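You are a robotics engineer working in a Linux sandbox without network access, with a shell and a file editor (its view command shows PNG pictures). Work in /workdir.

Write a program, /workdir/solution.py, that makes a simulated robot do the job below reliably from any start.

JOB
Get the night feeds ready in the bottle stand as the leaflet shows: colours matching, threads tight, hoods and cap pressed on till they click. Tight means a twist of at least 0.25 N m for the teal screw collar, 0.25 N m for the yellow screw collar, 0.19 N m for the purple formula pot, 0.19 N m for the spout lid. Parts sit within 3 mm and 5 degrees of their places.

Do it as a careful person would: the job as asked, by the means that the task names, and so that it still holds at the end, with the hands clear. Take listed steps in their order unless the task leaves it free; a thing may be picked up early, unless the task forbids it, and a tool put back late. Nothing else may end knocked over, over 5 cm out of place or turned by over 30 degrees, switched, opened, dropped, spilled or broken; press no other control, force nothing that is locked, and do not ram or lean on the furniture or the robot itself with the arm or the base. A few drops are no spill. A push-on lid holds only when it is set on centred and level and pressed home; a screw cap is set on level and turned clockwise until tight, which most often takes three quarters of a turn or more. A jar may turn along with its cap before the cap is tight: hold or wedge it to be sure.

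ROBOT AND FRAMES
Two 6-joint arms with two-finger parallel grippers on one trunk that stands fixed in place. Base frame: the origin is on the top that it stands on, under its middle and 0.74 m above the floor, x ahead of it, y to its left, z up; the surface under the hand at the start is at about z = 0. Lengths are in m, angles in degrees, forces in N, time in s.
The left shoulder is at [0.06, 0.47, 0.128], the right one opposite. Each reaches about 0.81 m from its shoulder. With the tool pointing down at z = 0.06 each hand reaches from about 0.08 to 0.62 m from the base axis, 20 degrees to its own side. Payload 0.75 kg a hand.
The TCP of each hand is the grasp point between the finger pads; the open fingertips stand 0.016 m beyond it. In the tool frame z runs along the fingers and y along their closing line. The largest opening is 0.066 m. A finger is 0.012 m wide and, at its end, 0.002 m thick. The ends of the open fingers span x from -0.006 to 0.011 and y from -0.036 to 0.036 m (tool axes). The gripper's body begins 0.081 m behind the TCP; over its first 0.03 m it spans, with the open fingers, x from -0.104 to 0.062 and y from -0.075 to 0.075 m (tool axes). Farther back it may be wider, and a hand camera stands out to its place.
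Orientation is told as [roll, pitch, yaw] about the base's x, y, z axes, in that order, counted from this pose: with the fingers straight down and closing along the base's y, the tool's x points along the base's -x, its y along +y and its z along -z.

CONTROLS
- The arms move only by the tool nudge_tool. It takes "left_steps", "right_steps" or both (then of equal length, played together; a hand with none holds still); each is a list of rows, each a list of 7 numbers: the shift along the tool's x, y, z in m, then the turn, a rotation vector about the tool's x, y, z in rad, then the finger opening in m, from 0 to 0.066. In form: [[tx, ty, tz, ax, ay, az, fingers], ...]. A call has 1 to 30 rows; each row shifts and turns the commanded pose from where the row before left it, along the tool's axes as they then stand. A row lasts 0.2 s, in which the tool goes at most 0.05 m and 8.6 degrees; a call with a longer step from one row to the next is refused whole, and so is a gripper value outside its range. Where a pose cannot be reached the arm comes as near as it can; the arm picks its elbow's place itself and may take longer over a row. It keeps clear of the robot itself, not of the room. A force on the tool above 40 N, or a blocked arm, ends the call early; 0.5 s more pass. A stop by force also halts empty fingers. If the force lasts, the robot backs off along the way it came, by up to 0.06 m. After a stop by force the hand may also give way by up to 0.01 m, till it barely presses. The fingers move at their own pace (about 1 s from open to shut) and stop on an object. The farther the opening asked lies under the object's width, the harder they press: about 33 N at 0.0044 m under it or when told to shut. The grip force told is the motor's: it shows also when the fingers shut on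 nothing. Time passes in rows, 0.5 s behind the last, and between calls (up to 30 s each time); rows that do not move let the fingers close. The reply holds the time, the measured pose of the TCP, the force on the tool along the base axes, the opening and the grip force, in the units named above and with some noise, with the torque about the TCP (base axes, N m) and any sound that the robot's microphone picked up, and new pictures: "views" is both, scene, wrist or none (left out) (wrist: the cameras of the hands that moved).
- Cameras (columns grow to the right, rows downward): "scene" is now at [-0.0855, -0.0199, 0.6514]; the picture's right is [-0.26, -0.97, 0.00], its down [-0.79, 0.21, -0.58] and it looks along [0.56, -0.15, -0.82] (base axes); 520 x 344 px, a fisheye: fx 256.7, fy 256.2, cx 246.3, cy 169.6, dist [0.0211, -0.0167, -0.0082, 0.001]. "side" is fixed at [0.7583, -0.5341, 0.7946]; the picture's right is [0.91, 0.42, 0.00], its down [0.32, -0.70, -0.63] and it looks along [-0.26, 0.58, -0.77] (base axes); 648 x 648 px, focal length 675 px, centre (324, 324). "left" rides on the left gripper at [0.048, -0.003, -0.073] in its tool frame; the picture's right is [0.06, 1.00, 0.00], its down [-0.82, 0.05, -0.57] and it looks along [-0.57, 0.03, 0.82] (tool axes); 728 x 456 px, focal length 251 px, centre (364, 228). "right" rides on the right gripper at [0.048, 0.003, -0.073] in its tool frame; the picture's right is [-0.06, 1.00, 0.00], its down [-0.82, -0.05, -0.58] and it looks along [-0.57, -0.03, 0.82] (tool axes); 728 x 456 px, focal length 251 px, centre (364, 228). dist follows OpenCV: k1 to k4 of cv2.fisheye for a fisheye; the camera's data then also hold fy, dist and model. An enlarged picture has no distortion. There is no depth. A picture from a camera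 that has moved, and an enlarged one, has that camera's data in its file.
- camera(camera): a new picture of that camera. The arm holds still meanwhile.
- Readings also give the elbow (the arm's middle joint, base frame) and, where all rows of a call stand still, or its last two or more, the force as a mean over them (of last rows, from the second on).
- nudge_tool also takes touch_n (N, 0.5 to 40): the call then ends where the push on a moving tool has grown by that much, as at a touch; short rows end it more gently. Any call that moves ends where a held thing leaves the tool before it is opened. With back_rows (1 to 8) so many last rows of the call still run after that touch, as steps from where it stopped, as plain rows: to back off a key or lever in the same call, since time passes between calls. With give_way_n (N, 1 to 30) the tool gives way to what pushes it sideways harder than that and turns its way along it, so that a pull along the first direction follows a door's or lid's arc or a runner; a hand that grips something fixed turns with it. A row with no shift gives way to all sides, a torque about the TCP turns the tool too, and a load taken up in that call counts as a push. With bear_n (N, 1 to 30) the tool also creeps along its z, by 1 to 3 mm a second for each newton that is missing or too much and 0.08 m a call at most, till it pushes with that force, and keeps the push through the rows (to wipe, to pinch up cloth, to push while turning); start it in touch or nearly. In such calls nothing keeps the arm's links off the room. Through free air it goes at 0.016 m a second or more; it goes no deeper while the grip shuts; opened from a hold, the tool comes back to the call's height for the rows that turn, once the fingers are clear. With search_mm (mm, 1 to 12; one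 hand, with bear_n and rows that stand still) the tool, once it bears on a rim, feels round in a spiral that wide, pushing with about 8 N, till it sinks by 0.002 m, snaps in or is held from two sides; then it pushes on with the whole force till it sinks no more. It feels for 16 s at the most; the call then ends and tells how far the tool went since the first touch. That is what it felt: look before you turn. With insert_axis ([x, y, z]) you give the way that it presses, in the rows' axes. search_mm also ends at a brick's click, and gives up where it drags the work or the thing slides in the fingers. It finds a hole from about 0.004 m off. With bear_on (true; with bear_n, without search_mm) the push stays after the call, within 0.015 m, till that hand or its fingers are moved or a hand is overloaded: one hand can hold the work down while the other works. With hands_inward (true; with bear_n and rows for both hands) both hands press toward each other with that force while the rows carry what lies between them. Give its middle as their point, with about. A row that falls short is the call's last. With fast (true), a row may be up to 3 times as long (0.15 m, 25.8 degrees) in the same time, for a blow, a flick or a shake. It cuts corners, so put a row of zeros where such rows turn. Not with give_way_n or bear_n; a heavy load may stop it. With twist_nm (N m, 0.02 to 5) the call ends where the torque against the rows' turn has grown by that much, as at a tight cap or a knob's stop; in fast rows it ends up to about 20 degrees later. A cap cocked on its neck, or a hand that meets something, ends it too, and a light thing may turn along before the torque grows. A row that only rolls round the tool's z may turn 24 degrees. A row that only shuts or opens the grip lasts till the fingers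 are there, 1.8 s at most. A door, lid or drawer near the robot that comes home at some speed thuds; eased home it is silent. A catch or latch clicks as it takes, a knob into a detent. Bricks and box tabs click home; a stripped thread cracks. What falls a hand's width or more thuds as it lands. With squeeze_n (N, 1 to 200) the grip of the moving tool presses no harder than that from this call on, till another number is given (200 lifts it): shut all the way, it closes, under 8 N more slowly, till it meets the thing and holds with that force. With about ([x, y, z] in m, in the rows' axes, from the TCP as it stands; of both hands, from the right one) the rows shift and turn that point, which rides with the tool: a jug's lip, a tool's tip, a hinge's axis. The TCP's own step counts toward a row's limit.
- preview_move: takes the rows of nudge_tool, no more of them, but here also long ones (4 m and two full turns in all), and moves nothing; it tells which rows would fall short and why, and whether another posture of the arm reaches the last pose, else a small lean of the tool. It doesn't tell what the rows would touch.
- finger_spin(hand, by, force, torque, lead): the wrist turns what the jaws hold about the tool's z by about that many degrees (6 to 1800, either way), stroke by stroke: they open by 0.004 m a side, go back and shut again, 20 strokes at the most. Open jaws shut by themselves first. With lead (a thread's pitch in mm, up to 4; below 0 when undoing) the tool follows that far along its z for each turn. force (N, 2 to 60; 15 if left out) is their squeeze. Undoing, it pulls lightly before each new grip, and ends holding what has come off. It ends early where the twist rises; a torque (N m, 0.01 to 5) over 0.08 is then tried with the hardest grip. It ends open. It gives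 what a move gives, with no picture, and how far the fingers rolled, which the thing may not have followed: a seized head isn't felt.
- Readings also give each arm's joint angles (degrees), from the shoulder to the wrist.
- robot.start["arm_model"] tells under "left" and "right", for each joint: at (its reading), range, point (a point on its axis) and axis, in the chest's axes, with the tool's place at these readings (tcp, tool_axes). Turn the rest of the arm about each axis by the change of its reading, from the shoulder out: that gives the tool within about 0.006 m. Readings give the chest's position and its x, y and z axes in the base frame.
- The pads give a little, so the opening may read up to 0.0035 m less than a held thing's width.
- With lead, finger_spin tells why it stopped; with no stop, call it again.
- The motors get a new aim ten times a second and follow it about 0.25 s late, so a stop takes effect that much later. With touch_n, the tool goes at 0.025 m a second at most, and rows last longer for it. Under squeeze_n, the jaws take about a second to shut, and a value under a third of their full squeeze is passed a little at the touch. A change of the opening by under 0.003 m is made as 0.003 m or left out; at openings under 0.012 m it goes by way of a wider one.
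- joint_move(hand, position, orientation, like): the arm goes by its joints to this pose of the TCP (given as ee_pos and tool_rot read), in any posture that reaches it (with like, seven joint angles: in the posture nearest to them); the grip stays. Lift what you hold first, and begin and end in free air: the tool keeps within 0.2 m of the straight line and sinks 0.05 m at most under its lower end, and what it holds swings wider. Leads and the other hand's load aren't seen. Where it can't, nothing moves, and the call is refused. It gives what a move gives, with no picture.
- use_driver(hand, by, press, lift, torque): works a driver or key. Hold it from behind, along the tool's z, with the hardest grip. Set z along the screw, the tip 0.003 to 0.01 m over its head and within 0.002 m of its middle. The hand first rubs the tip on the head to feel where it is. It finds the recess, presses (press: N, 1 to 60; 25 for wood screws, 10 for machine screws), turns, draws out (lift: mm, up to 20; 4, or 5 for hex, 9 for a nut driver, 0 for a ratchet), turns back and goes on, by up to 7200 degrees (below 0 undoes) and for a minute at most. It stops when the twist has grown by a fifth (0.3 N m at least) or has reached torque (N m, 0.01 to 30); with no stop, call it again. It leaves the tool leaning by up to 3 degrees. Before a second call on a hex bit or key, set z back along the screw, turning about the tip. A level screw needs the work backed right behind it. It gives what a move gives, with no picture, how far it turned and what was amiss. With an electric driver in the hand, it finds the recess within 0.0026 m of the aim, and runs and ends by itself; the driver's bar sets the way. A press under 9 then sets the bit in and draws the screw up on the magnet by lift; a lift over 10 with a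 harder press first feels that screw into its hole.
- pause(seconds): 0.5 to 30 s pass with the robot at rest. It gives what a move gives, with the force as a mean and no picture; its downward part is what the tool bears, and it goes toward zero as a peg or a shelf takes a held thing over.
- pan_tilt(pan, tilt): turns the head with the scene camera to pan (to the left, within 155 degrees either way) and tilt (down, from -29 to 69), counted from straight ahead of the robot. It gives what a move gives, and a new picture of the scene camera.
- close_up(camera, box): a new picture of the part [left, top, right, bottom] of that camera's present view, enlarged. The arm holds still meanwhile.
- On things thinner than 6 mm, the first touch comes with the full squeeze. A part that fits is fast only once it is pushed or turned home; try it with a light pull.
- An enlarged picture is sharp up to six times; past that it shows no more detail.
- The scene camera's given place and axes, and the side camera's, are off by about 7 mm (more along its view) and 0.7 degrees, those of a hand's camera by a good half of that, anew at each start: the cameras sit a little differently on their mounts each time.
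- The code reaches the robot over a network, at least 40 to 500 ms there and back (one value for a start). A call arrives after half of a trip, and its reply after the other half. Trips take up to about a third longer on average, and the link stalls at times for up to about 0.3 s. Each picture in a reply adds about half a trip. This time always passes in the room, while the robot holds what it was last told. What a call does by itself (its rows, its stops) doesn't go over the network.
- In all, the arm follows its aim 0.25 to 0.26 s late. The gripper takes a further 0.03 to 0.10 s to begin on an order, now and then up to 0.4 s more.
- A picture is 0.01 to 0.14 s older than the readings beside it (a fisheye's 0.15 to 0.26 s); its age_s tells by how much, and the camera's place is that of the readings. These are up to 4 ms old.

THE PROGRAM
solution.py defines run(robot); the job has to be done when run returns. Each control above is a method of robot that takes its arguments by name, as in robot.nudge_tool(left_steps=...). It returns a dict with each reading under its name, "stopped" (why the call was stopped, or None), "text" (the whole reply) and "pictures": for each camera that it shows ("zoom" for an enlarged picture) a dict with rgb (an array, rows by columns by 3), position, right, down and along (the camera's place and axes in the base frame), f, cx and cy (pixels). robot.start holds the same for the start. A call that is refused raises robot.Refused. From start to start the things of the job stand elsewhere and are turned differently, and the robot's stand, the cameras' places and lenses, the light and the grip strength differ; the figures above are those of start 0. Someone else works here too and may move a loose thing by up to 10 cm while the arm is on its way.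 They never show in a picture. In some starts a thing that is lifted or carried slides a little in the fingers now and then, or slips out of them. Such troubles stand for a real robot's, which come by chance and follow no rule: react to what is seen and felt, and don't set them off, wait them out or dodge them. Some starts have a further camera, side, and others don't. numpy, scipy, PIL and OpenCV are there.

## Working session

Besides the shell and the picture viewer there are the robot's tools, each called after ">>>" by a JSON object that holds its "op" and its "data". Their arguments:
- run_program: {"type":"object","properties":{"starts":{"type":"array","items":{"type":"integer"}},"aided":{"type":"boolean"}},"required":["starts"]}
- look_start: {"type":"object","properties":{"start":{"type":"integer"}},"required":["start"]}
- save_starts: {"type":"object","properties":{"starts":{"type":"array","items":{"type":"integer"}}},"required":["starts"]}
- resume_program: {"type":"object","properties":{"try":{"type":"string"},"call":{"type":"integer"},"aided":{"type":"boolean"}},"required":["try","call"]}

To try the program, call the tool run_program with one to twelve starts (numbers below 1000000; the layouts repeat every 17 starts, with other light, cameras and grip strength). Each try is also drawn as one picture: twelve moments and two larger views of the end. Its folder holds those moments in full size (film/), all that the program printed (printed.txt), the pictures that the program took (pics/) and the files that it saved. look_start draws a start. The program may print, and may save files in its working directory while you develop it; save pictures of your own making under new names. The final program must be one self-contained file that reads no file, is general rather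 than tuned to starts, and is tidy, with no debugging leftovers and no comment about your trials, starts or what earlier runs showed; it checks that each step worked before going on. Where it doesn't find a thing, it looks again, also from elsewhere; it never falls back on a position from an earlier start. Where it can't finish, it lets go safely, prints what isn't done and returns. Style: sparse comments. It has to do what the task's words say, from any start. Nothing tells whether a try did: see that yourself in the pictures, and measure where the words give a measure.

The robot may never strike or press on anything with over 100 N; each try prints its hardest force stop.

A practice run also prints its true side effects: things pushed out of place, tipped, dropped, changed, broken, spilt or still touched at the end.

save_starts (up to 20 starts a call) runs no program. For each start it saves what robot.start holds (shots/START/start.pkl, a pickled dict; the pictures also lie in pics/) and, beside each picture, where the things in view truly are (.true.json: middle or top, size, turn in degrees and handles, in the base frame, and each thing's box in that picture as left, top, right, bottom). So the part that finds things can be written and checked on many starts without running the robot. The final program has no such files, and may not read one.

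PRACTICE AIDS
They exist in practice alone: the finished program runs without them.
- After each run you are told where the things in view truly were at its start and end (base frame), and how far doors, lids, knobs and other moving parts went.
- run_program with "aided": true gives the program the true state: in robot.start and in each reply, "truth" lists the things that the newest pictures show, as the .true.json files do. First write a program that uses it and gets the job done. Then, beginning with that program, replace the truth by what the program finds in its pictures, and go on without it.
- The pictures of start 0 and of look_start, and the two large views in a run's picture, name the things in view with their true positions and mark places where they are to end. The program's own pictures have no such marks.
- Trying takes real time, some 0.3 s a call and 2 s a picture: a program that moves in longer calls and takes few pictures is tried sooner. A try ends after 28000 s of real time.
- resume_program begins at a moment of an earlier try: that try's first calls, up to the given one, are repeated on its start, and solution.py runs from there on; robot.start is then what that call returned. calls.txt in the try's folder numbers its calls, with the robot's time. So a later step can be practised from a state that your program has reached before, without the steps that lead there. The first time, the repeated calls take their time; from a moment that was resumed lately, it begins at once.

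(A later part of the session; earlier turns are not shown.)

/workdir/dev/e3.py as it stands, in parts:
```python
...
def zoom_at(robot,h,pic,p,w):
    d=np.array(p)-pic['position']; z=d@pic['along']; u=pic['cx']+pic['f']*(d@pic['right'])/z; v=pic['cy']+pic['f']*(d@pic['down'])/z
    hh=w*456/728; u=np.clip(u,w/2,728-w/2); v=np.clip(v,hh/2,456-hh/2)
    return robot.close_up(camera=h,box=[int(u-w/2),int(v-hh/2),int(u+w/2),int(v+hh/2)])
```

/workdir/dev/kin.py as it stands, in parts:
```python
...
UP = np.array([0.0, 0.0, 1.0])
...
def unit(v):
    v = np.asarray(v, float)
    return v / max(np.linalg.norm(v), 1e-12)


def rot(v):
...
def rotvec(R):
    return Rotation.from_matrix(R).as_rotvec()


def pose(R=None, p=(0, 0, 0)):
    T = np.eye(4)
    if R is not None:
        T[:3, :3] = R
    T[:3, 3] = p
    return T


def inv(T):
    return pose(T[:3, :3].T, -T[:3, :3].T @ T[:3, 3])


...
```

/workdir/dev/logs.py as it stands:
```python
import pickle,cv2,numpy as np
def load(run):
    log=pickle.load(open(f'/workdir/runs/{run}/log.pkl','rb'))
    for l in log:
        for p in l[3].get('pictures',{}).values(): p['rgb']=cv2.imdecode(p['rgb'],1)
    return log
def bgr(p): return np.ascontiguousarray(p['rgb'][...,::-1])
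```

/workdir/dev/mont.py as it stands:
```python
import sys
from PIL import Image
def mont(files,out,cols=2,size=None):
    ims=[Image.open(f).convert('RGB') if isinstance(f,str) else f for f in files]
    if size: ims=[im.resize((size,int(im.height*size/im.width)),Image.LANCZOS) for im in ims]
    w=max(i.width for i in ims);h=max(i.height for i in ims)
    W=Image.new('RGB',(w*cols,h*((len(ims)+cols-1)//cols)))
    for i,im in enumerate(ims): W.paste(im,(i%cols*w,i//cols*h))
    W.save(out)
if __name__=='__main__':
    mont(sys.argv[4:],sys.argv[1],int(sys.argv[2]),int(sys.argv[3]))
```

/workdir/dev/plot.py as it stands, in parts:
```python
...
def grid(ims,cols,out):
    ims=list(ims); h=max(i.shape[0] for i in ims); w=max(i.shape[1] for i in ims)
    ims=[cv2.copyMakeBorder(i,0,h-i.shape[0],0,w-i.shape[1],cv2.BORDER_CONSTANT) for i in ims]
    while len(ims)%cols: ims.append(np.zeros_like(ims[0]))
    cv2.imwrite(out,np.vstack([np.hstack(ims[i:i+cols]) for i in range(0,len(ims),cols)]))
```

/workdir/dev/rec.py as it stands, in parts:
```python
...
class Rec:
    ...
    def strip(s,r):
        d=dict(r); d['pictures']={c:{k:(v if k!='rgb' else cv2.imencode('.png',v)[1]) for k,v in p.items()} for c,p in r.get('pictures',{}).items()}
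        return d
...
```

View /workdir/dev/m.png

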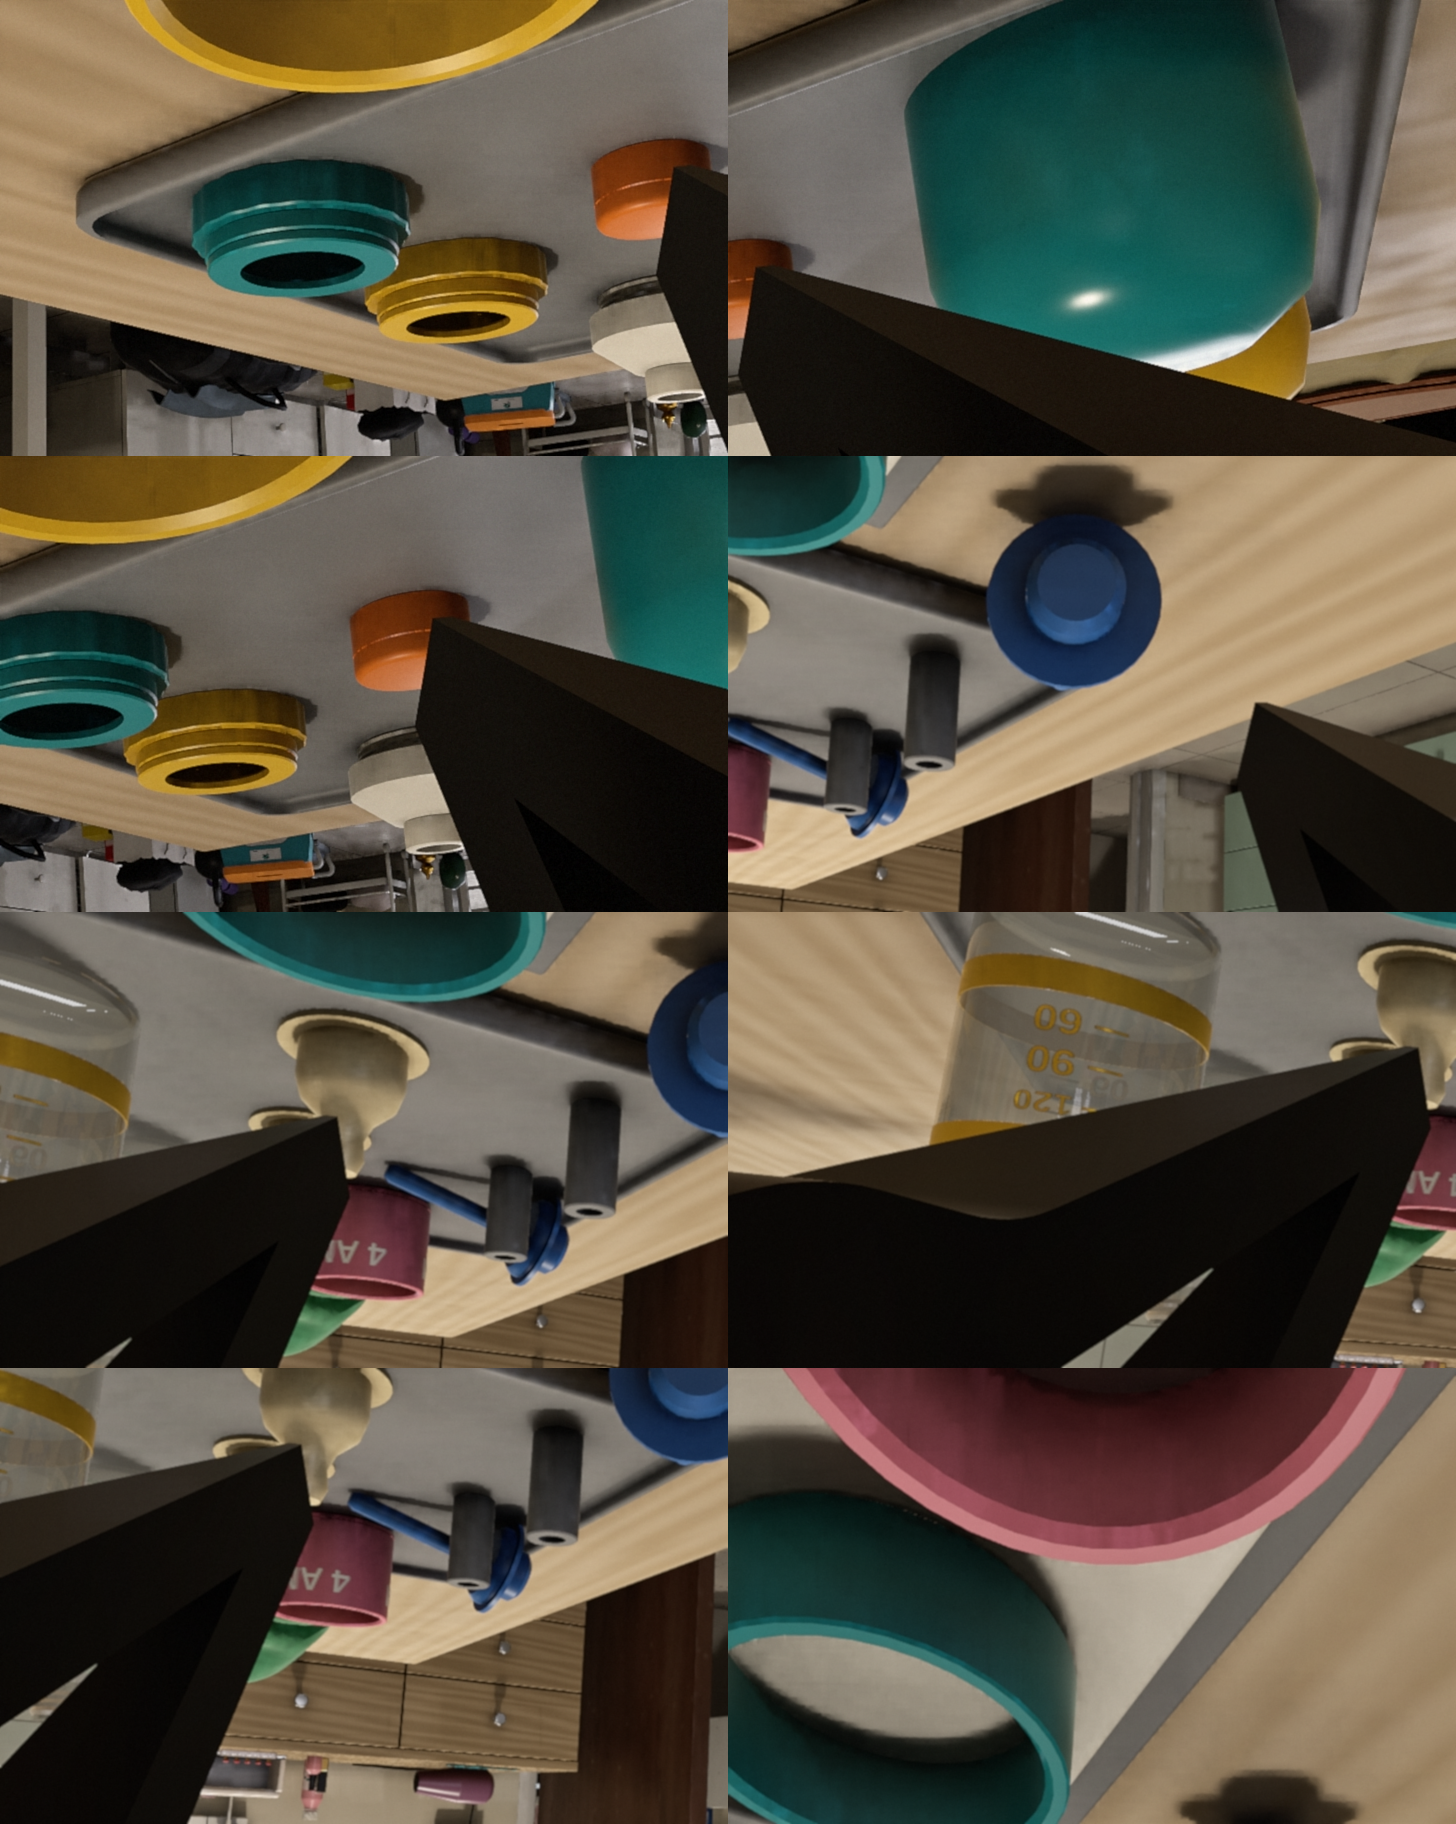

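```bash
cd /workdir; cat > dev/geom.py <<'E'
import cv2
from kin import *


class Shape:
    """A solid of revolution. Rows are (radius mm, height mm, flags); the outline runs outward
    along the foot, up the outside and in over the top. 'e' marks a visible crease; 'c' (clear),
    'p' (plate) and 'x' (unknown) give the following strip another finish than the part's colour."""

    def __init__(self, rows):
        self.pts = np.array([r[:2] for r in rows], float) / 1000
        flags = [r[2] if len(r) > 2 else "" for r in rows]
        self.crease = np.array(["e" in f for f in flags])
        self.finish = [next((k for k in "cpx" if k in f), "") for f in flags[:-1]]
        self.clear = np.array([f == "c" for f in self.finish])
        self.own = np.array([f == "" for f in self.finish])
        d = np.diff(self.pts, axis=0)
        self.length = np.hypot(*d.T)
        self.normal = np.c_[d[:, 1], -d[:, 0]] / self.length[:, None]
        self.radius, self.height = self.pts.max(0)
        self.bound = math.hypot(self.radius, self.height / 2)

    def cast(self, c, d):
        """Nearest hit of rays c + t d (own frame) with the opaque strips: t and strip."""
        p, n = self.pts, self.normal
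        nr, nz = n[:, 0], n[:, 1]
        k = nr * p[:-1, 0] + nz * (p[:-1, 1] - c[2])
        dz = d[:, 2:3]
        a = nr ** 2 * (d[:, 0:1] ** 2 + d[:, 1:2] ** 2) - (nz * dz) ** 2
        b = nr ** 2 * (d[:, :2] @ c[:2])[:, None] + k * nz * dz
        e = nr ** 2 * (c[:2] @ c[:2]) - k ** 2
        flat = np.abs(nr) < 1e-6
        with np.errstate(all="ignore"):
            root = np.where(flat, 0.0, np.sqrt(b * b - a * e))
            t = np.stack([(-b - root) / a, (-b + root) / a])
            r = np.hypot(c[0] + t * d[:, 0:1], c[1] + t * d[:, 1:2]) - p[:-1, 0]
            z = c[2] + t * dz - p[:-1, 1]
            s = z * nr - r * nz
            ok = (t > 0) & (s >= 0) & (s <= self.length) & (np.abs(r * nr + z * nz) < 1e-6) & ~self.clear
        t = np.where(ok, t, np.inf).min(0)
        return t.min(1), t.argmin(1)

    def edges(self, c, step):
        """Points and tangents of the outline and creases as seen from c (own frame)."""
        p, n = self.pts, self.normal
        rho, phi = max(math.hypot(c[0], c[1]), 1e-6), math.atan2(c[1], c[0])
        base = n[:, 1] * (c[2] - p[:-1, 1]) - n[:, 0] * p[:-1, 0]
        X, D, S = [], [], []
        for i in range(len(p)):
            i0, i1 = max(i - 1, 0), min(i, len(n) - 1)
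            if p[i, 0] < 1e-4 or not (self.own[i0] or self.own[i1]):
                continue
            m = max(12, int(2 * math.pi * p[i, 0] / step))
            a = (np.arange(m) + 0.5) * 2 * math.pi / m
            f0 = n[i0, 0] * rho * np.cos(a) + base[i0]
            f1 = n[i1, 0] * rho * np.cos(a) + base[i1]
            convex = n[i0, 0] * n[i1, 1] - n[i0, 1] * n[i1, 0] > -1e-9
            keep = (f0 * f1 < 0) & convex
            if self.crease[i] or self.own[i0] != self.own[i1]:
                keep |= (f0 > 0) & (f1 > 0)
            a = a[keep] + phi
            X.append(np.c_[p[i, 0] * np.cos(a), p[i, 0] * np.sin(a), np.full(len(a), p[i, 1])])
            D.append(np.c_[-np.sin(a), np.cos(a), np.zeros(len(a))])
            S.append(np.full(len(a), float(i)))
        for i in np.nonzero((n[:, 0] > 1e-3) & self.own)[0]:
            k = -base[i] / (n[i, 0] * rho)
            m = int(self.length[i] / step + 0.6)
            if abs(k) >= 1 or m == 0:
                continue
            s = (np.arange(m) + 0.5) / m
            r, z = (p[i] + s[:, None] * (p[i + 1] - p[i])).T
            for a in (phi + math.acos(k), phi - math.acos(k)):
                X.append(np.c_[r * math.cos(a), r * math.sin(a), z])
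                D.append(np.tile([-n[i, 1] * math.cos(a), -n[i, 1] * math.sin(a), n[i, 0]], (m, 1)))
                S.append(i + s)
        return np.vstack(X), np.vstack(D), np.concatenate(S)


def upright(axis):
    """The least rotation that takes z to this axis."""
    v = np.cross(UP, axis)
    s = np.linalg.norm(v)
    return rot((v / s if s > 1e-9 else np.array([1.0, 0, 0])) * math.atan2(s, axis[2]))


def between(a, b):
    v = np.cross(a, b)
    return unit(v) * math.atan2(np.linalg.norm(v), a @ b)


class Picture:
    def __init__(self, data):
        self.rgb = data["rgb"]
        self.f, self.centre = float(data["f"]), np.array([data["cx"], data["cy"]], float) - 0.5
        u, _, vt = np.linalg.svd(np.array([data["right"], data["down"], data["along"]], float).T)
        self.told = pose(u @ vt, data["position"])
        self.size = np.array(self.rgb.shape[1::-1])
        self.img = cv2.GaussianBlur(self.rgb.astype(np.float32), (0, 0), 0.7)

    def project(self, X):
        return self.centre + self.f * X[..., :2] / np.maximum(X[..., 2:], 1e-3)

    def rays(self, uv):
        return np.concatenate([(uv - self.centre) / self.f, np.ones(uv.shape[:-1] + (1,))], -1)

    def inside(self, uv, margin=0):
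        return np.all((uv >= margin) & (uv <= self.size - 1 - margin), -1)

    def sample(self, uv):
        uv = uv.astype(np.float32)
        return cv2.remap(self.img, uv[..., 0], uv[..., 1], cv2.INTER_LINEAR, borderMode=cv2.BORDER_REPLICATE)
E
cat > dev/shapes0.py <<'E'
from geom import *
ROWS = {
 'ring': [(31,6,'x'),(31,6.01),(31,27.3),(30.3,28,'e'),(28,28,'e'),(28,6,'p'),(0,6)][1:],
 'bottle': [(0,0,'c'),(24,0,'c'),(27,3,'c'),(27,22),(27,29,'c'),(27,56),(27,64,'c'),(27,76,'c'),(20,86,'c'),(20,100,'c'),(18,100)],
 'collar': [(22,0),(27.7,0),(27.7,10),(24,10),(24,19,'e'),(15.5,19,'e'),(15.5,17)],
 'hood': [(25,0),(28,0),(28,36),(26,44),(21,51),(14,54),(0,54)],
 'pink': [(0,0),(27,0),(27,42,'e'),(24,42,'e'),(24,22,'x'),(0,24)],
 'purple': [(0,0),(22,0),(22,8),(27,8),(27,50,'e'),(24,50,'e'),(24,30,'x'),(0,32)],
 'lid': [(0,0),(22,0),(22,8),(27,8),(27,18,'e'),(10,28),(10,38,'e'),(7,38,'e'),(7,28)],
 'cap': [(11,0),(14,0),(14,14),(12,16),(0,16)],
 'teat': [(12,0),(21,0),(21,2),(16,2),(16,13),(13,20),(6,26),(5,30),(5,37),(3,40),(0,40)],
 'vent': [(0,0),(3,0),(4,2),(4,62),(16,62),(16,68),(21,68),(21,70,'e'),(11,70),(11,79),(9,81),(0,81)],
}
E
cat > dev/fit0.py <<'E'
from geom import *
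# hue (deg), half width, least saturation, most saturation
HUES={'teal':(175,25,.35,1.1),'yellow':(43,10,.68,1.1),'pink':(347,18,.33,.85),'purple':(280,35,.25,1.1),'orange':(20,9,.68,1.1),'blue':(214,20,.4,1.1),'cream':(42,7,.25,.6),'white':(40,180,-1,.22)}
def member(C,col):
    s=C.shape; hsv=cv2.cvtColor(np.ascontiguousarray(C.reshape(-1,1,3)/255,dtype=np.float32),cv2.COLOR_RGB2HSV).reshape(s)
    h,w,s0,s1=HUES[col]; f=lambda x:np.clip(x+.5,0,1)
    m=f((w-np.abs((hsv[...,0]-h+180)%360-180))/8)*f((hsv[...,1]-s0)/.12)*f((s1-hsv[...,1])/.12)*f((hsv[...,2]-.11)/.06)
    if col=='white': m=m*f((hsv[...,2]-.55)/.15)
    return m
def outline(pic,things,which,step_px=5):
    """things: (shape, colour, T in camera frame)"""
    out=[]
    invs=[inv(T) for _,_,T in things]
    for k in which:
        sh,col,T=things[k]; mid=T[:3,3]+T[:3,2]*sh.height/2
        if mid[2]<0.02 or not pic.inside(pic.project(mid),-sh.bound*pic.f/mid[2]*1.5): continue
        X,D,S=sh.edges(invs[k][:3,3],max(step_px*mid[2]/pic.f,0.0015))
        Xc=X@T[:3,:3].T+T[:3,3]; uv=pic.project(Xc); t=pic.project(Xc+1e-4*D@T[:3,:3].T)-uv
        t/=np.linalg.norm(t,axis=1,keepdims=True)+1e-12; n=np.c_[t[:,1],-t[:,0]]
        ok=pic.inside(uv,4)&(Xc[:,2]>0.02)
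        if ok.sum()<3: continue
        X,Xc,uv,n,S=X[ok],Xc[ok],uv[ok],n[ok],S[ok]
        off=np.maximum(0.0004*pic.f/Xc[:,2:],0.6)
        d=pic.rays(np.vstack([uv-off*n,uv+off*n,uv])); depth=np.full(len(d),np.inf); who=np.full(len(d),-1); own=np.zeros(len(d),bool)
        d[2*len(uv):]*=1
        for j,(s2,c2,T2) in enumerate(things):
            m2=T2[:3,3]+T2[:3,2]*s2.height/2; du=d/np.linalg.norm(d,axis=1,keepdims=True)
            sel=np.nonzero(np.linalg.norm(np.cross(du,m2),axis=1)<s2.bound*1.02)[0]
            if not len(sel): continue
            tt,seg=s2.cast(invs[j][:3,3],d[sel]@T2[:3,:3]); b=tt<depth[sel]
            depth[sel[b]]=tt[b]; who[sel[b]]=j; own[sel[b]]=s2.own[seg[b]]&(c2==col)
        N=len(uv); vis=depth[2*N:]>Xc[:,2]-0.0015
        a,b=own[:N],own[N:2*N]; vis&=((who[:N]==k)&a)|((who[N:2*N]==k)&b)
        n=np.where((b&~a)[:,None],-n,n)
        if vis.sum(): out.append(dict(k=k,X=X[vis],uv=uv[vis],n=n[vis],inner=(a&b)[vis],S=S[vis],col=col))
    return out
def scores(pic,o,L):
    t=np.arange(-L-3,L+4.); n=o['n']; tan=np.c_[-n[:,1],n[:,0]]
    base=o['uv'][:,None]+t[None,:,None]*n[:,None]
    C=sum(pic.sample(base+s*tan[:,None]) for s in(-1.2,0,1.2))/3
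    m=member(C,o['col']); dark=C.max(-1)<32
    G=np.linalg.norm(C[:,2:]-C[:,:-2],axis=-1)[:,2:-2]/2
    mi=np.maximum(m[:,:-6],m[:,1:-5]); mo=np.minimum(m[:,6:],m[:,5:-1])
    lvl=C.max(-1)[:,3:-3]
    g=G/(0.03*lvl+2)
    w=np.where(o['inner'][:,None],0.4*mi*mo,mi*(1.03-mo)*np.where(dark[:,6:],0.1,1))
    peak=np.zeros_like(G,bool); peak[:,1:-1]=(G[:,1:-1]>=G[:,:-2])&(G[:,1:-1]>G[:,2:])
    sub=np.zeros_like(G); sub[:,1:-1]=0.5*(G[:,:-2]-G[:,2:])/np.minimum(G[:,:-2]-2*G[:,1:-1]+G[:,2:],-1e-6)
    return t[3:-3]+np.clip(sub,-.5,.5),w*peak*g*g/(1+g*g)*pic.inside(base[:,3:-3],1)
def coarse(pic,O,L):
    sh=np.mgrid[-L:L+1:2,-L:L+1:2].reshape(2,-1).T; tot=np.zeros(len(sh))
    for o in O:
        M=cv2.GaussianBlur(member(pic.img,o['col']),(0,0),1.5); s=~o['inner']
        for sg in(1,-1):
            P=np.round(o['uv'][s]-sg*4*o['n'][s]).astype(int)[:,None]+sh[None]; ok=pic.inside(P)
            P=np.clip(P,0,pic.size-1); tot+=sg*(M[P[...,1],P[...,0]]*ok).sum(0)
    return sh[tot.argmax()]
def draw(pic,O,scale=1):
    im=cv2.resize(np.ascontiguousarray(pic.rgb[...,::-1]),None,fx=scale,fy=scale,interpolation=cv2.INTER_CUBIC)
    for o in O:
        for p,i in zip(o['uv'],o['inner']):
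            cv2.circle(im,tuple(np.round(((p+.5)*scale-.5)*16).astype(int)),10,(255,255,255) if i else (0,0,255),-1,cv2.LINE_AA,4)
    return im
def fit_camera(pic,world,C,sig=(16,10,6,4,3,2,1.5,1.2),co=40):
    """world: (shape, colour, T); returns the camera pose"""
    C=C.copy(); C0=C.copy()
    cam=lambda C:[(s,c,inv(C)@T) for s,c,T in world]
    use=[k for k,w in enumerate(world) if w[1] not in('cream','white')]
    if co:
        O=outline(pic,cam(C),use)
        if not O: return None,0,None
        s=coarse(pic,O,co); u=np.vstack([o['uv'] for o in O]).mean(0)
        C[:3,:3]=C[:3,:3]@rot(between(unit(pic.rays(u+s)),unit(pic.rays(u))))
    for sg in sig:
        th=cam(C); O=outline(pic,th,use); E=[]
        if not O: return None,0,None
        for o in O:
            t,w=scores(pic,o,int(2.5*sg+2)); E.append((o,t,w,world[o['k']][2]))
        for it in range(3):
            H=np.diag([1/.02**2]*3+[1/.08**2]*3); D=inv(C)@C0; g=H@np.r_[D[:3,3],rotvec(D[:3,:3])]; tot=0
            for o,t,w,T in E:
                A=inv(C)@T; Xc=o['X']@A[:3,:3].T+A[:3,3]; cur=((pic.project(Xc)-o['uv'])*o['n']).sum(1)
                p=w*np.exp(-.5*((t-cur[:,None])/sg)**2); ww=p.sum(1); r=(p*(t-cur[:,None])).sum(1)/(ww+1e-9); ww=ww/(ww+.15)
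                a=pic.f/Xc[:,2:]*np.c_[o['n'],-(o['n']*Xc[:,:2]).sum(1)/Xc[:,2]]
                J=-np.c_[a,np.cross(Xc,a)]; W=ww/(sg*sg*2)
                H+=J.T@(J*W[:,None]); g+=J.T@(W*r); tot+=ww.sum(); o['r']=r; o['w']=ww
            x=np.linalg.solve(H,g); C=C@pose(rot(x[3:]),x[:3])
    return C,tot/sum(len(o['uv']) for o in O),(O,np.linalg.inv(H))
E
cat >> dev/logs.py <<'E'
from geom import *
KIND={'teal feeding bottle':('bottle','teal'),'yellow feeding bottle':('bottle','yellow'),'vent tube':('vent','blue'),'silicone teat':('teat','cream'),'pink formula pot':('pink','pink'),
 'purple formula pot':('purple','purple'),'teal screw collar':('collar','teal'),'yellow screw collar':('collar','yellow'),'teal bottle hood':('hood','teal'),'yellow bottle hood':('hood','yellow'),'spout lid':('lid','white'),'spout cap':('cap','orange')}
def truth_world(truth,SH,pitch=0.08,lying=False):
    W=[]
    for t in truth:
        if t['name']=='bottle stand':
            a=np.radians(t['yaw']); u=np.array([np.cos(a),np.sin(a),0]); c=np.array(t['centre']); c[2]=t['foot_top_z'][0]
            for k,col in((-1,'teal'),(0,'pink'),(1,'yellow')): W.append((SH['ring'],col,pose(None,c+k*pitch*u)))
        elif t['name'] in KIND and t['tilt']<3:
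            k,col=KIND[t['name']]; c=np.array(t['centre']); c[2]=t['foot_top_z'][0]; W.append((SH[k],col,pose(None,c)))
    return W
E
cat > dev/t.py <<'E'
import sys,time
sys.path.insert(0,'dev')
from logs import *; from plot import *; from fit0 import *; from shapes0 import ROWS
np.set_printoptions(precision=1,suppress=True,linewidth=160)
SH={k:Shape(v) for k,v in ROWS.items()}
res={}
for run in('007_start11','007_start15'):
  log=load(run); ims=[]; known={}
  for l in log:
    for h in('left','right'):
        if l[1]=='nudge_tool' and h in l[3]['pictures']:
            pic=Picture(l[3]['pictures'][h]); W=truth_world(l[3]['truth'],SH); t0=time.time()
            C,q,ex=fit_camera(pic,W,pic.told)
            if C is None: continue
            d=rotvec(C[:3,:3]@pic.told[:3,:3].T)
            res[run,l[0]]=(h,C,q,ex[1],pic.told,l[3][h+'_joint angles'],l[3][h+'_ee_pos'],l[3][h+'_tool_rot'])
            if l[0]%5==0: print(l[0],h,(C[:3,3]-pic.told[:3,3])*1e3,np.degrees(d),round(q,2),np.sqrt(np.diag(ex[1]))[:3]*1e3,round(time.time()-t0,1))
            if l[0]%12==1: ims.append(draw(pic,ex[0]))
  if run=='007_start11': grid(ims[:4],2,'dev/m.png')
pickle.dump(res,open('dev/cal0.pkl','wb'))
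E
python3 dev/t.py
```

```text
10 right [-3.2 -5.1 -9.6] [ 0.2 -0.8 -0.9] 0.19 [0.9 1.  0.6] 0.3
15 right [ 3.5 -1.2  1.8] [ 0.   1.6 -0.1] 0.44 [9.6 6.5 4.6] 0.0
20 right [7.8 7.5 7. ] [-1.7  3.3 -1.8] 0.42 [0.8 1.9 0.8] 0.3
25 right [ 3.8 -0.4 -7.9] [-0.2  1.4 -1.3] 0.49 [0.7 0.8 0.8] 0.3
30 right [5.2 0.2 3.6] [-0.2  2.5 -1.3] 0.48 [1.6 2.7 2. ] 0.1
45 left [-1.7  5.4  9.2] [-2.1 -0.4  0.8] 0.35 [0.7 0.8 0.4] 0.3
50 left [-0.6 11.   8.3] [-0.9 -0.1  1.6] 0.38 [0.9 0.7 0.5] 0.3
55 left [  7.3 -12.1  21.9] [0.6 3.2 2. ] 0.32 [0.9 2.2 0.9] 0.3
60 left [-5.7  0.5 10.8] [-2.1  1.2  0.2] 0.53 [3.4 2.6 1.6] 0.1
65 left [-17.5  -5.6 -21.6] [-3.7 -5.3  0. ] 0.33 [1.9 4.  2.7] 0.1
80 left [-3.8  9.4  8.6] [-1.3 -1.4  1.5] 0.41 [0.6 0.6 0.6] 0.2
10 right [ -1.8 -12.3   3.8] [4.2 0.7 1.9] 0.23 [0.8 1.3 0.6] 0.3
15 right [-5.2 -7.9  0.6] [1.4 1.  0.1] 0.44 [1.7 2.4 1.7] 0.1
20 right [-2.5 -6.2  8. ] [1.6 1.7 0.5] 0.42 [0.8 1.6 0.7] 0.4
25 right [  7.6 -11.6   1.8] [2.  2.4 2.1] 0.52 [0.7 1.  0.6] 0.3
30 right [ 2.2 -5.5 10.5] [2.2 2.8 0.8] 0.46 [0.7 1.7 0.9] 0.2
45 left [ 6.5 -4.3 -3.6] [ 7.2 -0.3 -3.1] 0.33 [0.9 0.7 0.3] 0.3
50 left [  1.  -13.   -5.8] [ 6.7  1.3 -5.1] 0.43 [0.7 0.5 0.3] 0.3
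55 left [ 14.5 -11.6   5.3] [ 6.7  0.  -2.1] 0.25 [1.4 2.  0.5] 0.3
60 left [10.3 -7.9  2.4] [ 5.8 -1.6 -3.4] 0.53 [4.7 6.  5.3] 0.1
65 left [ -1.   -2.2 -18.8] [ 2.9 -6.7 -1.1] 0.41 [1.3 1.  0.8] 0.2
80 left [ -6.7 -19.9 -13.5] [ 6.  -4.3 -4.2] 0.35 [0.5 0.4 0.3] 0.2
```

View /workdir/dev/m.png

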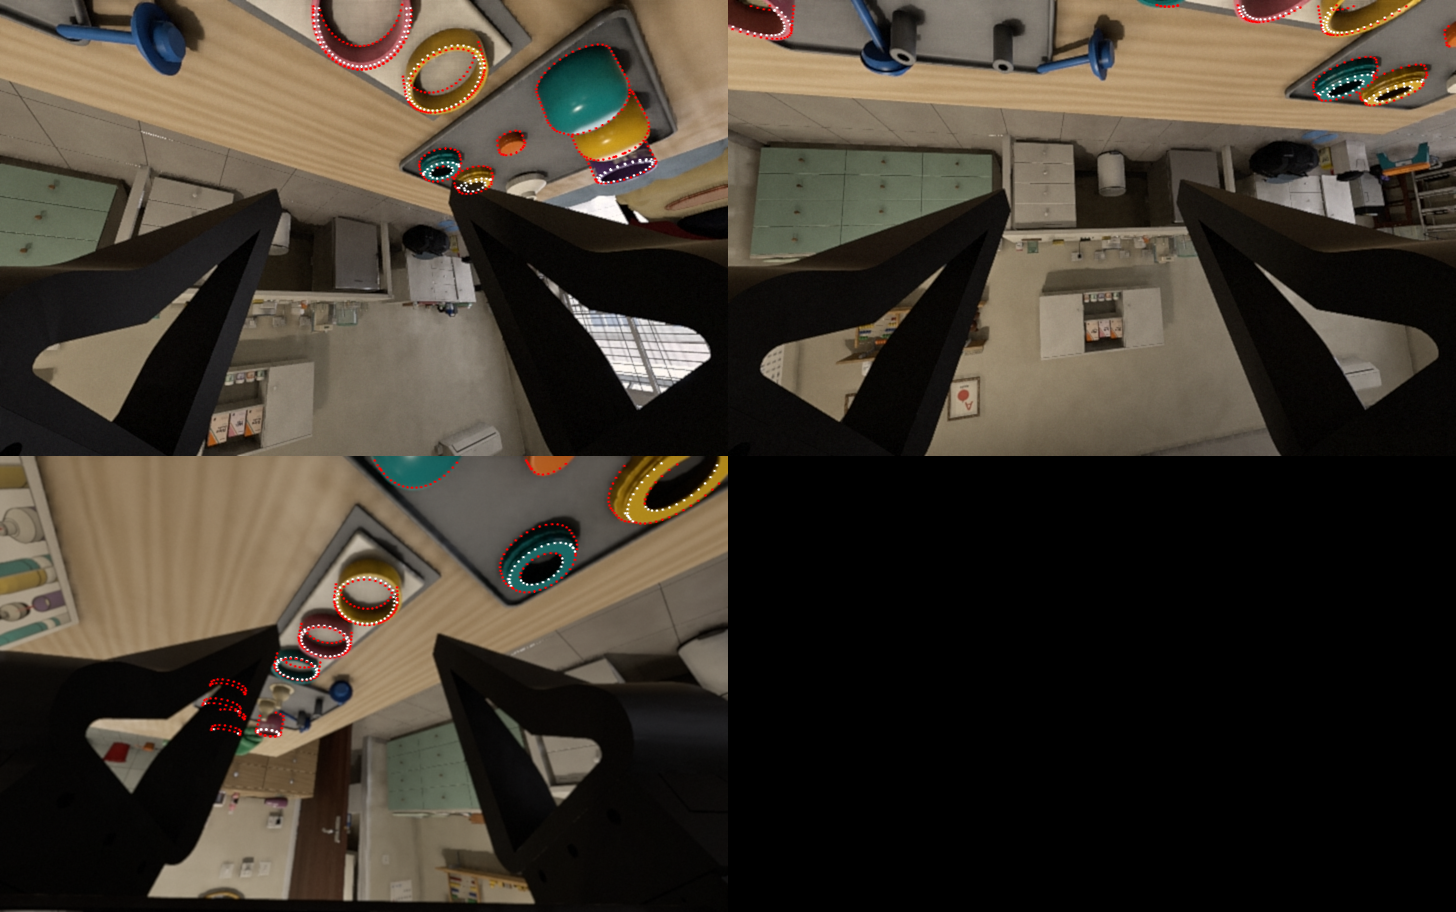

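```bash
cd /workdir; cat > dev/shapes0.py <<'E'
from geom import *
ROWS = {
 'ring': [(28,6),(31,6),(31,27.3),(30.3,28,'e'),(28,28,'e'),(28,6,'p'),(0,6)],
 'bottle': [(0,0,'c'),(24,0,'c'),(27,3,'c'),(27,22),(27,29,'c'),(27,56),(27,64,'c'),(27,76,'c'),(20,86,'c'),(20,100,'c'),(18,100)],
 'collar': [(22,0),(27.7,0),(27.7,10),(24,10),(24,19,'e'),(15.5,19,'e'),(15.5,17)],
 'hood': [(25,0),(28,0),(28,36),(26,44),(21,51),(14,54),(0,54)],
 'pink': [(0,0),(27,0),(27,42,'e'),(24,42,'e'),(24,22,'x'),(0,24)],
 'purple': [(0,0),(22,0),(22,8),(27,8),(27,50,'e'),(24,50,'e'),(24,30,'x'),(0,32)],
 'lid': [(0,0),(22,0),(22,8),(27,8),(27,18,'e'),(11,28),(11,38,'e'),(7,38,'e'),(7,28)],
 'cap': [(11,0),(14,0),(14,14),(12,16),(0,16)],
 'teat': [(12,0),(21,0),(21,2),(16,2),(16,13),(13,20),(6,26),(5,30),(5,37),(3,40),(0,40)],
 'vent': [(0,0),(3,0),(4,2),(4,62),(16,62),(16,68),(21,68),(21,70,'e'),(11,70),(11,79),(9,81),(0,81)],
}
E
cat > dev/refine.py <<'E'
import sys,time
sys.path.insert(0,'dev')
from logs import *; from plot import *; from fit0 import *
np.set_printoptions(precision=1,suppress=True,linewidth=160)
def views_of(run):
    """groups of pictures that share one camera pose"""
    log=load(run); V=[]; truth=log[0][3]['truth']
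    for l in log[1:]:
        P=l[3].get('pictures',{})
        if l[3].get('truth') and l[1]!='close_up': truth=l[3]['truth']
        for c,p in P.items():
            cam=l[2]['camera'] if c=='zoom' else c
            if c=='scene': continue
            pic=Picture(p); tr={(t['name'],round(t['centre'][0],2),round(t['centre'][1],2)):t for t in list(l[3].get('truth') or [])}
            if V and V[-1]['cam']==cam and c=='zoom' and np.abs(V[-1]['pics'][0].told-pic.told).max()<2e-3: V[-1]['pics'].append(pic); V[-1]['truth'].update(tr)
            else: V.append(dict(run=run,n=l[0],cam=cam,pics=[pic],truth=tr,reply=l[3]))
    return V
def refine(V,ROWS,sigs,fixed=()):
    R={k:np.array([r[:2] for r in v],float) for k,v in ROWS.items()}; R0={k:v.copy() for k,v in R.items()}
    idx={};n=0
    for k in R: idx[k]=n; n+=2*len(R[k])
    ip=n; n+=1; pitch=0.08; offs={}
    for v in V: v['i']=n; n+=6
    for sg in sigs:
        SH={k:Shape([tuple(p)+tuple(r[2:]) for p,r in zip(R[k],ROWS[k])]) for k in R}; name={id(s):k for k,s in SH.items()}
        H=np.zeros((n+600,n+600)); g=np.zeros(n+600); keys={}
        for v in V:
            W=truth_world(v['truth'].values(),SH,pitch); K=[]
            for s,c,T in W:
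                key=(v['run'],'stand') if s is SH['ring'] else (v['run'],name[id(s)],c)+tuple(np.round(T[:2,3],3)); K.append(key); keys.setdefault(key,n+2*len(keys)); T[:2,3]+=offs.get(key,0)
            C=v['C']; th=[(s,c,inv(C)@T) for s,c,T in W]; v['O']=[]
            D=inv(C)@v['pics'][0].told; i=v['i']; P=np.array([1/.03**2]*3+[1/.15**2]*3); H[i:i+6,i:i+6]+=np.diag(P); g[i:i+6]+=P*np.r_[D[:3,3],rotvec(D[:3,:3])]
            for pic in v['pics']:
                O=outline(pic,th,range(len(th))); v['O'].append(O)
                for o in O:
                    s,c,A=th[o['k']]; k=name[id(s)]; Xc=o['X']@A[:3,:3].T+A[:3,3]; sp=max(1.2,sg*1e-3*pic.f/Xc[:,2].mean())
                    t,w=scores(pic,o,int(2.5*sp+2)); p=w*np.exp(-.5*(t/sp)**2); ww=p.sum(1); r=(p*t).sum(1)/(ww+1e-9); ww=ww/(ww+.15); o['w']=ww; o['r']=r
                    a=pic.f/Xc[:,2:]*np.c_[o['n'],-(o['n']*Xc[:,:2]).sum(1)/Xc[:,2]]; ao=a@A[:3,:3]
                    m=len(R[k]); Js=np.zeros((len(r),2*m)); i0=np.minimum(o['S'].astype(int),m-2); fr=o['S']-i0; er=(ao[:,:2]*o['X'][:,:2]).sum(1)/np.hypot(*o['X'][:,:2].T); ar=np.arange(len(r))
                    for ii,ff in((i0,1-fr),(i0+1,fr)): Js[ar,2*ii]+=er*ff*1e-3; Js[ar,2*ii+1]+=ao[:,2]*ff*1e-3
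                    jp=np.zeros(len(r))
                    if k=='ring':
                        rg=[T for s2,_,T in W if s2 is s]; jp=ao@unit(rg[2][:3,3]-rg[0][:3,3])*{'teal':-1,'pink':0,'yellow':1}[c]
                    J=np.c_[-a,-np.cross(Xc,a),Js,jp,ao[:,:2]]; I=np.r_[i:i+6,idx[k]:idx[k]+2*m,ip,keys[K[o['k']]],keys[K[o['k']]]+1]; Wt=ww/(sp*sp*2)
                    H[np.ix_(I,I)]+=J.T@(J*Wt[:,None]); g[I]+=J.T@(Wt*r)
        H[ip,ip]+=1/.003**2
        for key,j in keys.items(): H[j,j]+=1/.0003**2; H[j+1,j+1]+=1/.0003**2; g[j:j+2]-=offs.get(key,np.zeros(2))/.0003**2
        for k in R:
            d=(R0[k]-R[k]).ravel(); j=idx[k]; top=R0[k].max(0); P=np.where((R0[k]==top)&np.array([k not in('ring','collar'),True])|(R0[k]==0),1/.02**2,1/3.**2).ravel()
            if k in fixed: P[:]=1e4
            H[j:j+len(d),j:j+len(d)]+=np.diag(P); g[j:j+len(d)]+=P*d
            for a in range(len(R[k])-1):
                for c in(0,1):
                    if R0[k][a,c]==R0[k][a+1,c]:
                        I=[j+2*a+c,j+2*a+2+c]; H[np.ix_(I,I)]+=1e4*np.array([[1,-1],[-1,1]]); e=R[k][a,c]-R[k][a+1,c]; g[I]+=1e4*np.array([-e,e])
        N=n+2*len(keys); x=np.linalg.solve(H[:N,:N],g[:N])
        for k in R: R[k]+=x[idx[k]:idx[k]+2*len(R[k])].reshape(-1,2)
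        for k in R:
            for a in range(len(R[k])-1):
                for c in(0,1):
                    if R0[k][a,c]==R0[k][a+1,c]: R[k][a+1,c]=R[k][a,c]
            R[k][R0[k]==0]=0
        pitch+=x[ip]
        for key,j in keys.items(): offs[key]=offs.get(key,0)+x[j:j+2]
        for v in V: i=v['i']; v['C']=v['C']@pose(rot(x[i+3:i+6]),x[i:i+3]); v['cov']=np.linalg.inv(H[i:i+6,i:i+6]); v['q']=sum(o['w'].sum() for O in v['O'] for o in O)/max(1,sum(len(o['w']) for O in v['O'] for o in O))
    print('pitch',round(pitch,5))
    for k in R: print(f" '{k}':",[tuple(float(round(x,1)) for x in p)+tuple(r[2:]) for p,r in zip(R[k],ROWS[k])],',')
    return R
if __name__=='__main__':
    from shapes0 import ROWS
    SH={k:Shape(v) for k,v in ROWS.items()}; V=[]
    for run in('007_start11','007_start15'):
        last={}
        for v in views_of(run):
            pic=v['pics'][len(v['pics'])//2 if v['cam']=='scene' else 0]; W=truth_world(v['truth'].values(),SH)
            C,q,ex=fit_camera(pic,W,pic.told)
            if C is not None and q>.3: v['C']=C; V.append(v)
    print(len(V)); refine(V,ROWS,[2,2,1.5,1.5,1,1,.7,.7,.5,.5,.4,.4])
    pickle.dump([{k:v[k] for k in('run','n','cam','C','cov','q')}|dict(told=v['pics'][0].told,reply={a:b for a,b in v['reply'].items() if a!='pictures'}) for v in V],open('dev/cal0.pkl','wb'))
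    ims=[draw(p,O) for v in V if len(v['pics'])>1 and v['cam']!='scene' for p,O in zip(v['pics'][1:],v['O'][1:])]
    for i,im in enumerate(ims): cv2.imwrite(f'dev/o{i}.png',im[::-1,::-1])
    print(len(ims))
E
time python3 dev/refine.py; python3 dev/mont.py dev/m.png 2 0 dev/o{0,1,4,5,8,13}.png
```

```text
97
pitch 0.08483
 'ring': [(28.0, 10.0), (31.7, 10.0), (31.7, 29.0), (27.7, 27.9, 'e'), (27.7, 27.9, 'e'), (27.7, 9.6, 'p'), (0.0, 9.6)] ,
 'bottle': [(0.0, 0.0, 'c'), (24.0, 0.0, 'c'), (27.0, 3.0, 'c'), (27.0, 24.2), (27.0, 32.0, 'c'), (27.0, 65.5), (27.0, 74.3, 'c'), (27.0, 76.0, 'c'), (20.0, 86.0, 'c'), (20.0, 100.0, 'c'), (18.0, 100.0)] ,
 'collar': [(22.0, 0.0), (27.6, 0.0), (27.6, 11.0), (24.4, 11.0), (24.4, 19.0, 'e'), (15.9, 19.0, 'e'), (15.9, 17.0)] ,
 'hood': [(25.0, 0.0), (28.0, 0.0), (28.0, 33.0), (25.5, 45.3), (22.9, 48.1), (1.4, 54.0), (0.0, 54.0)] ,
 'pink': [(0.0, 0.0), (27.0, 0.0), (27.0, 42.0, 'e'), (24.1, 42.0, 'e'), (24.1, 26.7, 'x'), (0.0, 24.0)] ,
 'purple': [(0.0, 0.0), (18.8, 0.0), (18.8, 9.5), (27.0, 9.5), (27.0, 50.0, 'e'), (23.9, 50.0, 'e'), (23.9, 29.9, 'x'), (0.0, 32.0)] ,
 'lid': [(0.0, 0.0), (9.0, 0.0), (9.0, 17.9), (27.0, 17.9), (27.0, 18.0, 'e'), (10.6, 30.6), (10.6, 38.0, 'e'), (10.6, 38.0, 'e'), (10.6, 28.0)] ,
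 'cap': [(11.0, 0.0), (14.0, 0.0), (14.0, 14.5), (13.1, 16.0), (0.0, 16.0)] ,
 'teat': [(12.0, 0.0), (21.0, 0.0), (21.0, 2.9), (15.4, 2.9), (15.4, 12.1), (13.8, 18.6), (5.8, 26.1), (5.4, 29.9), (5.4, 36.6), (4.1, 40.0), (0.0, 40.0)] ,
 'vent': [(0.0, 0.0), (3.0, 0.0), (3.8, 2.0), (3.8, 63.6), (15.9, 63.6), (15.9, 69.4), (21.0, 69.4), (21.0, 70.2, 'e'), (11.5, 70.2), (11.5, 78.7), (9.6, 81.0), (0.0, 81.0)] ,
16
real	1m4.084s
user	1m4.599s
sys	0m1.041s
```

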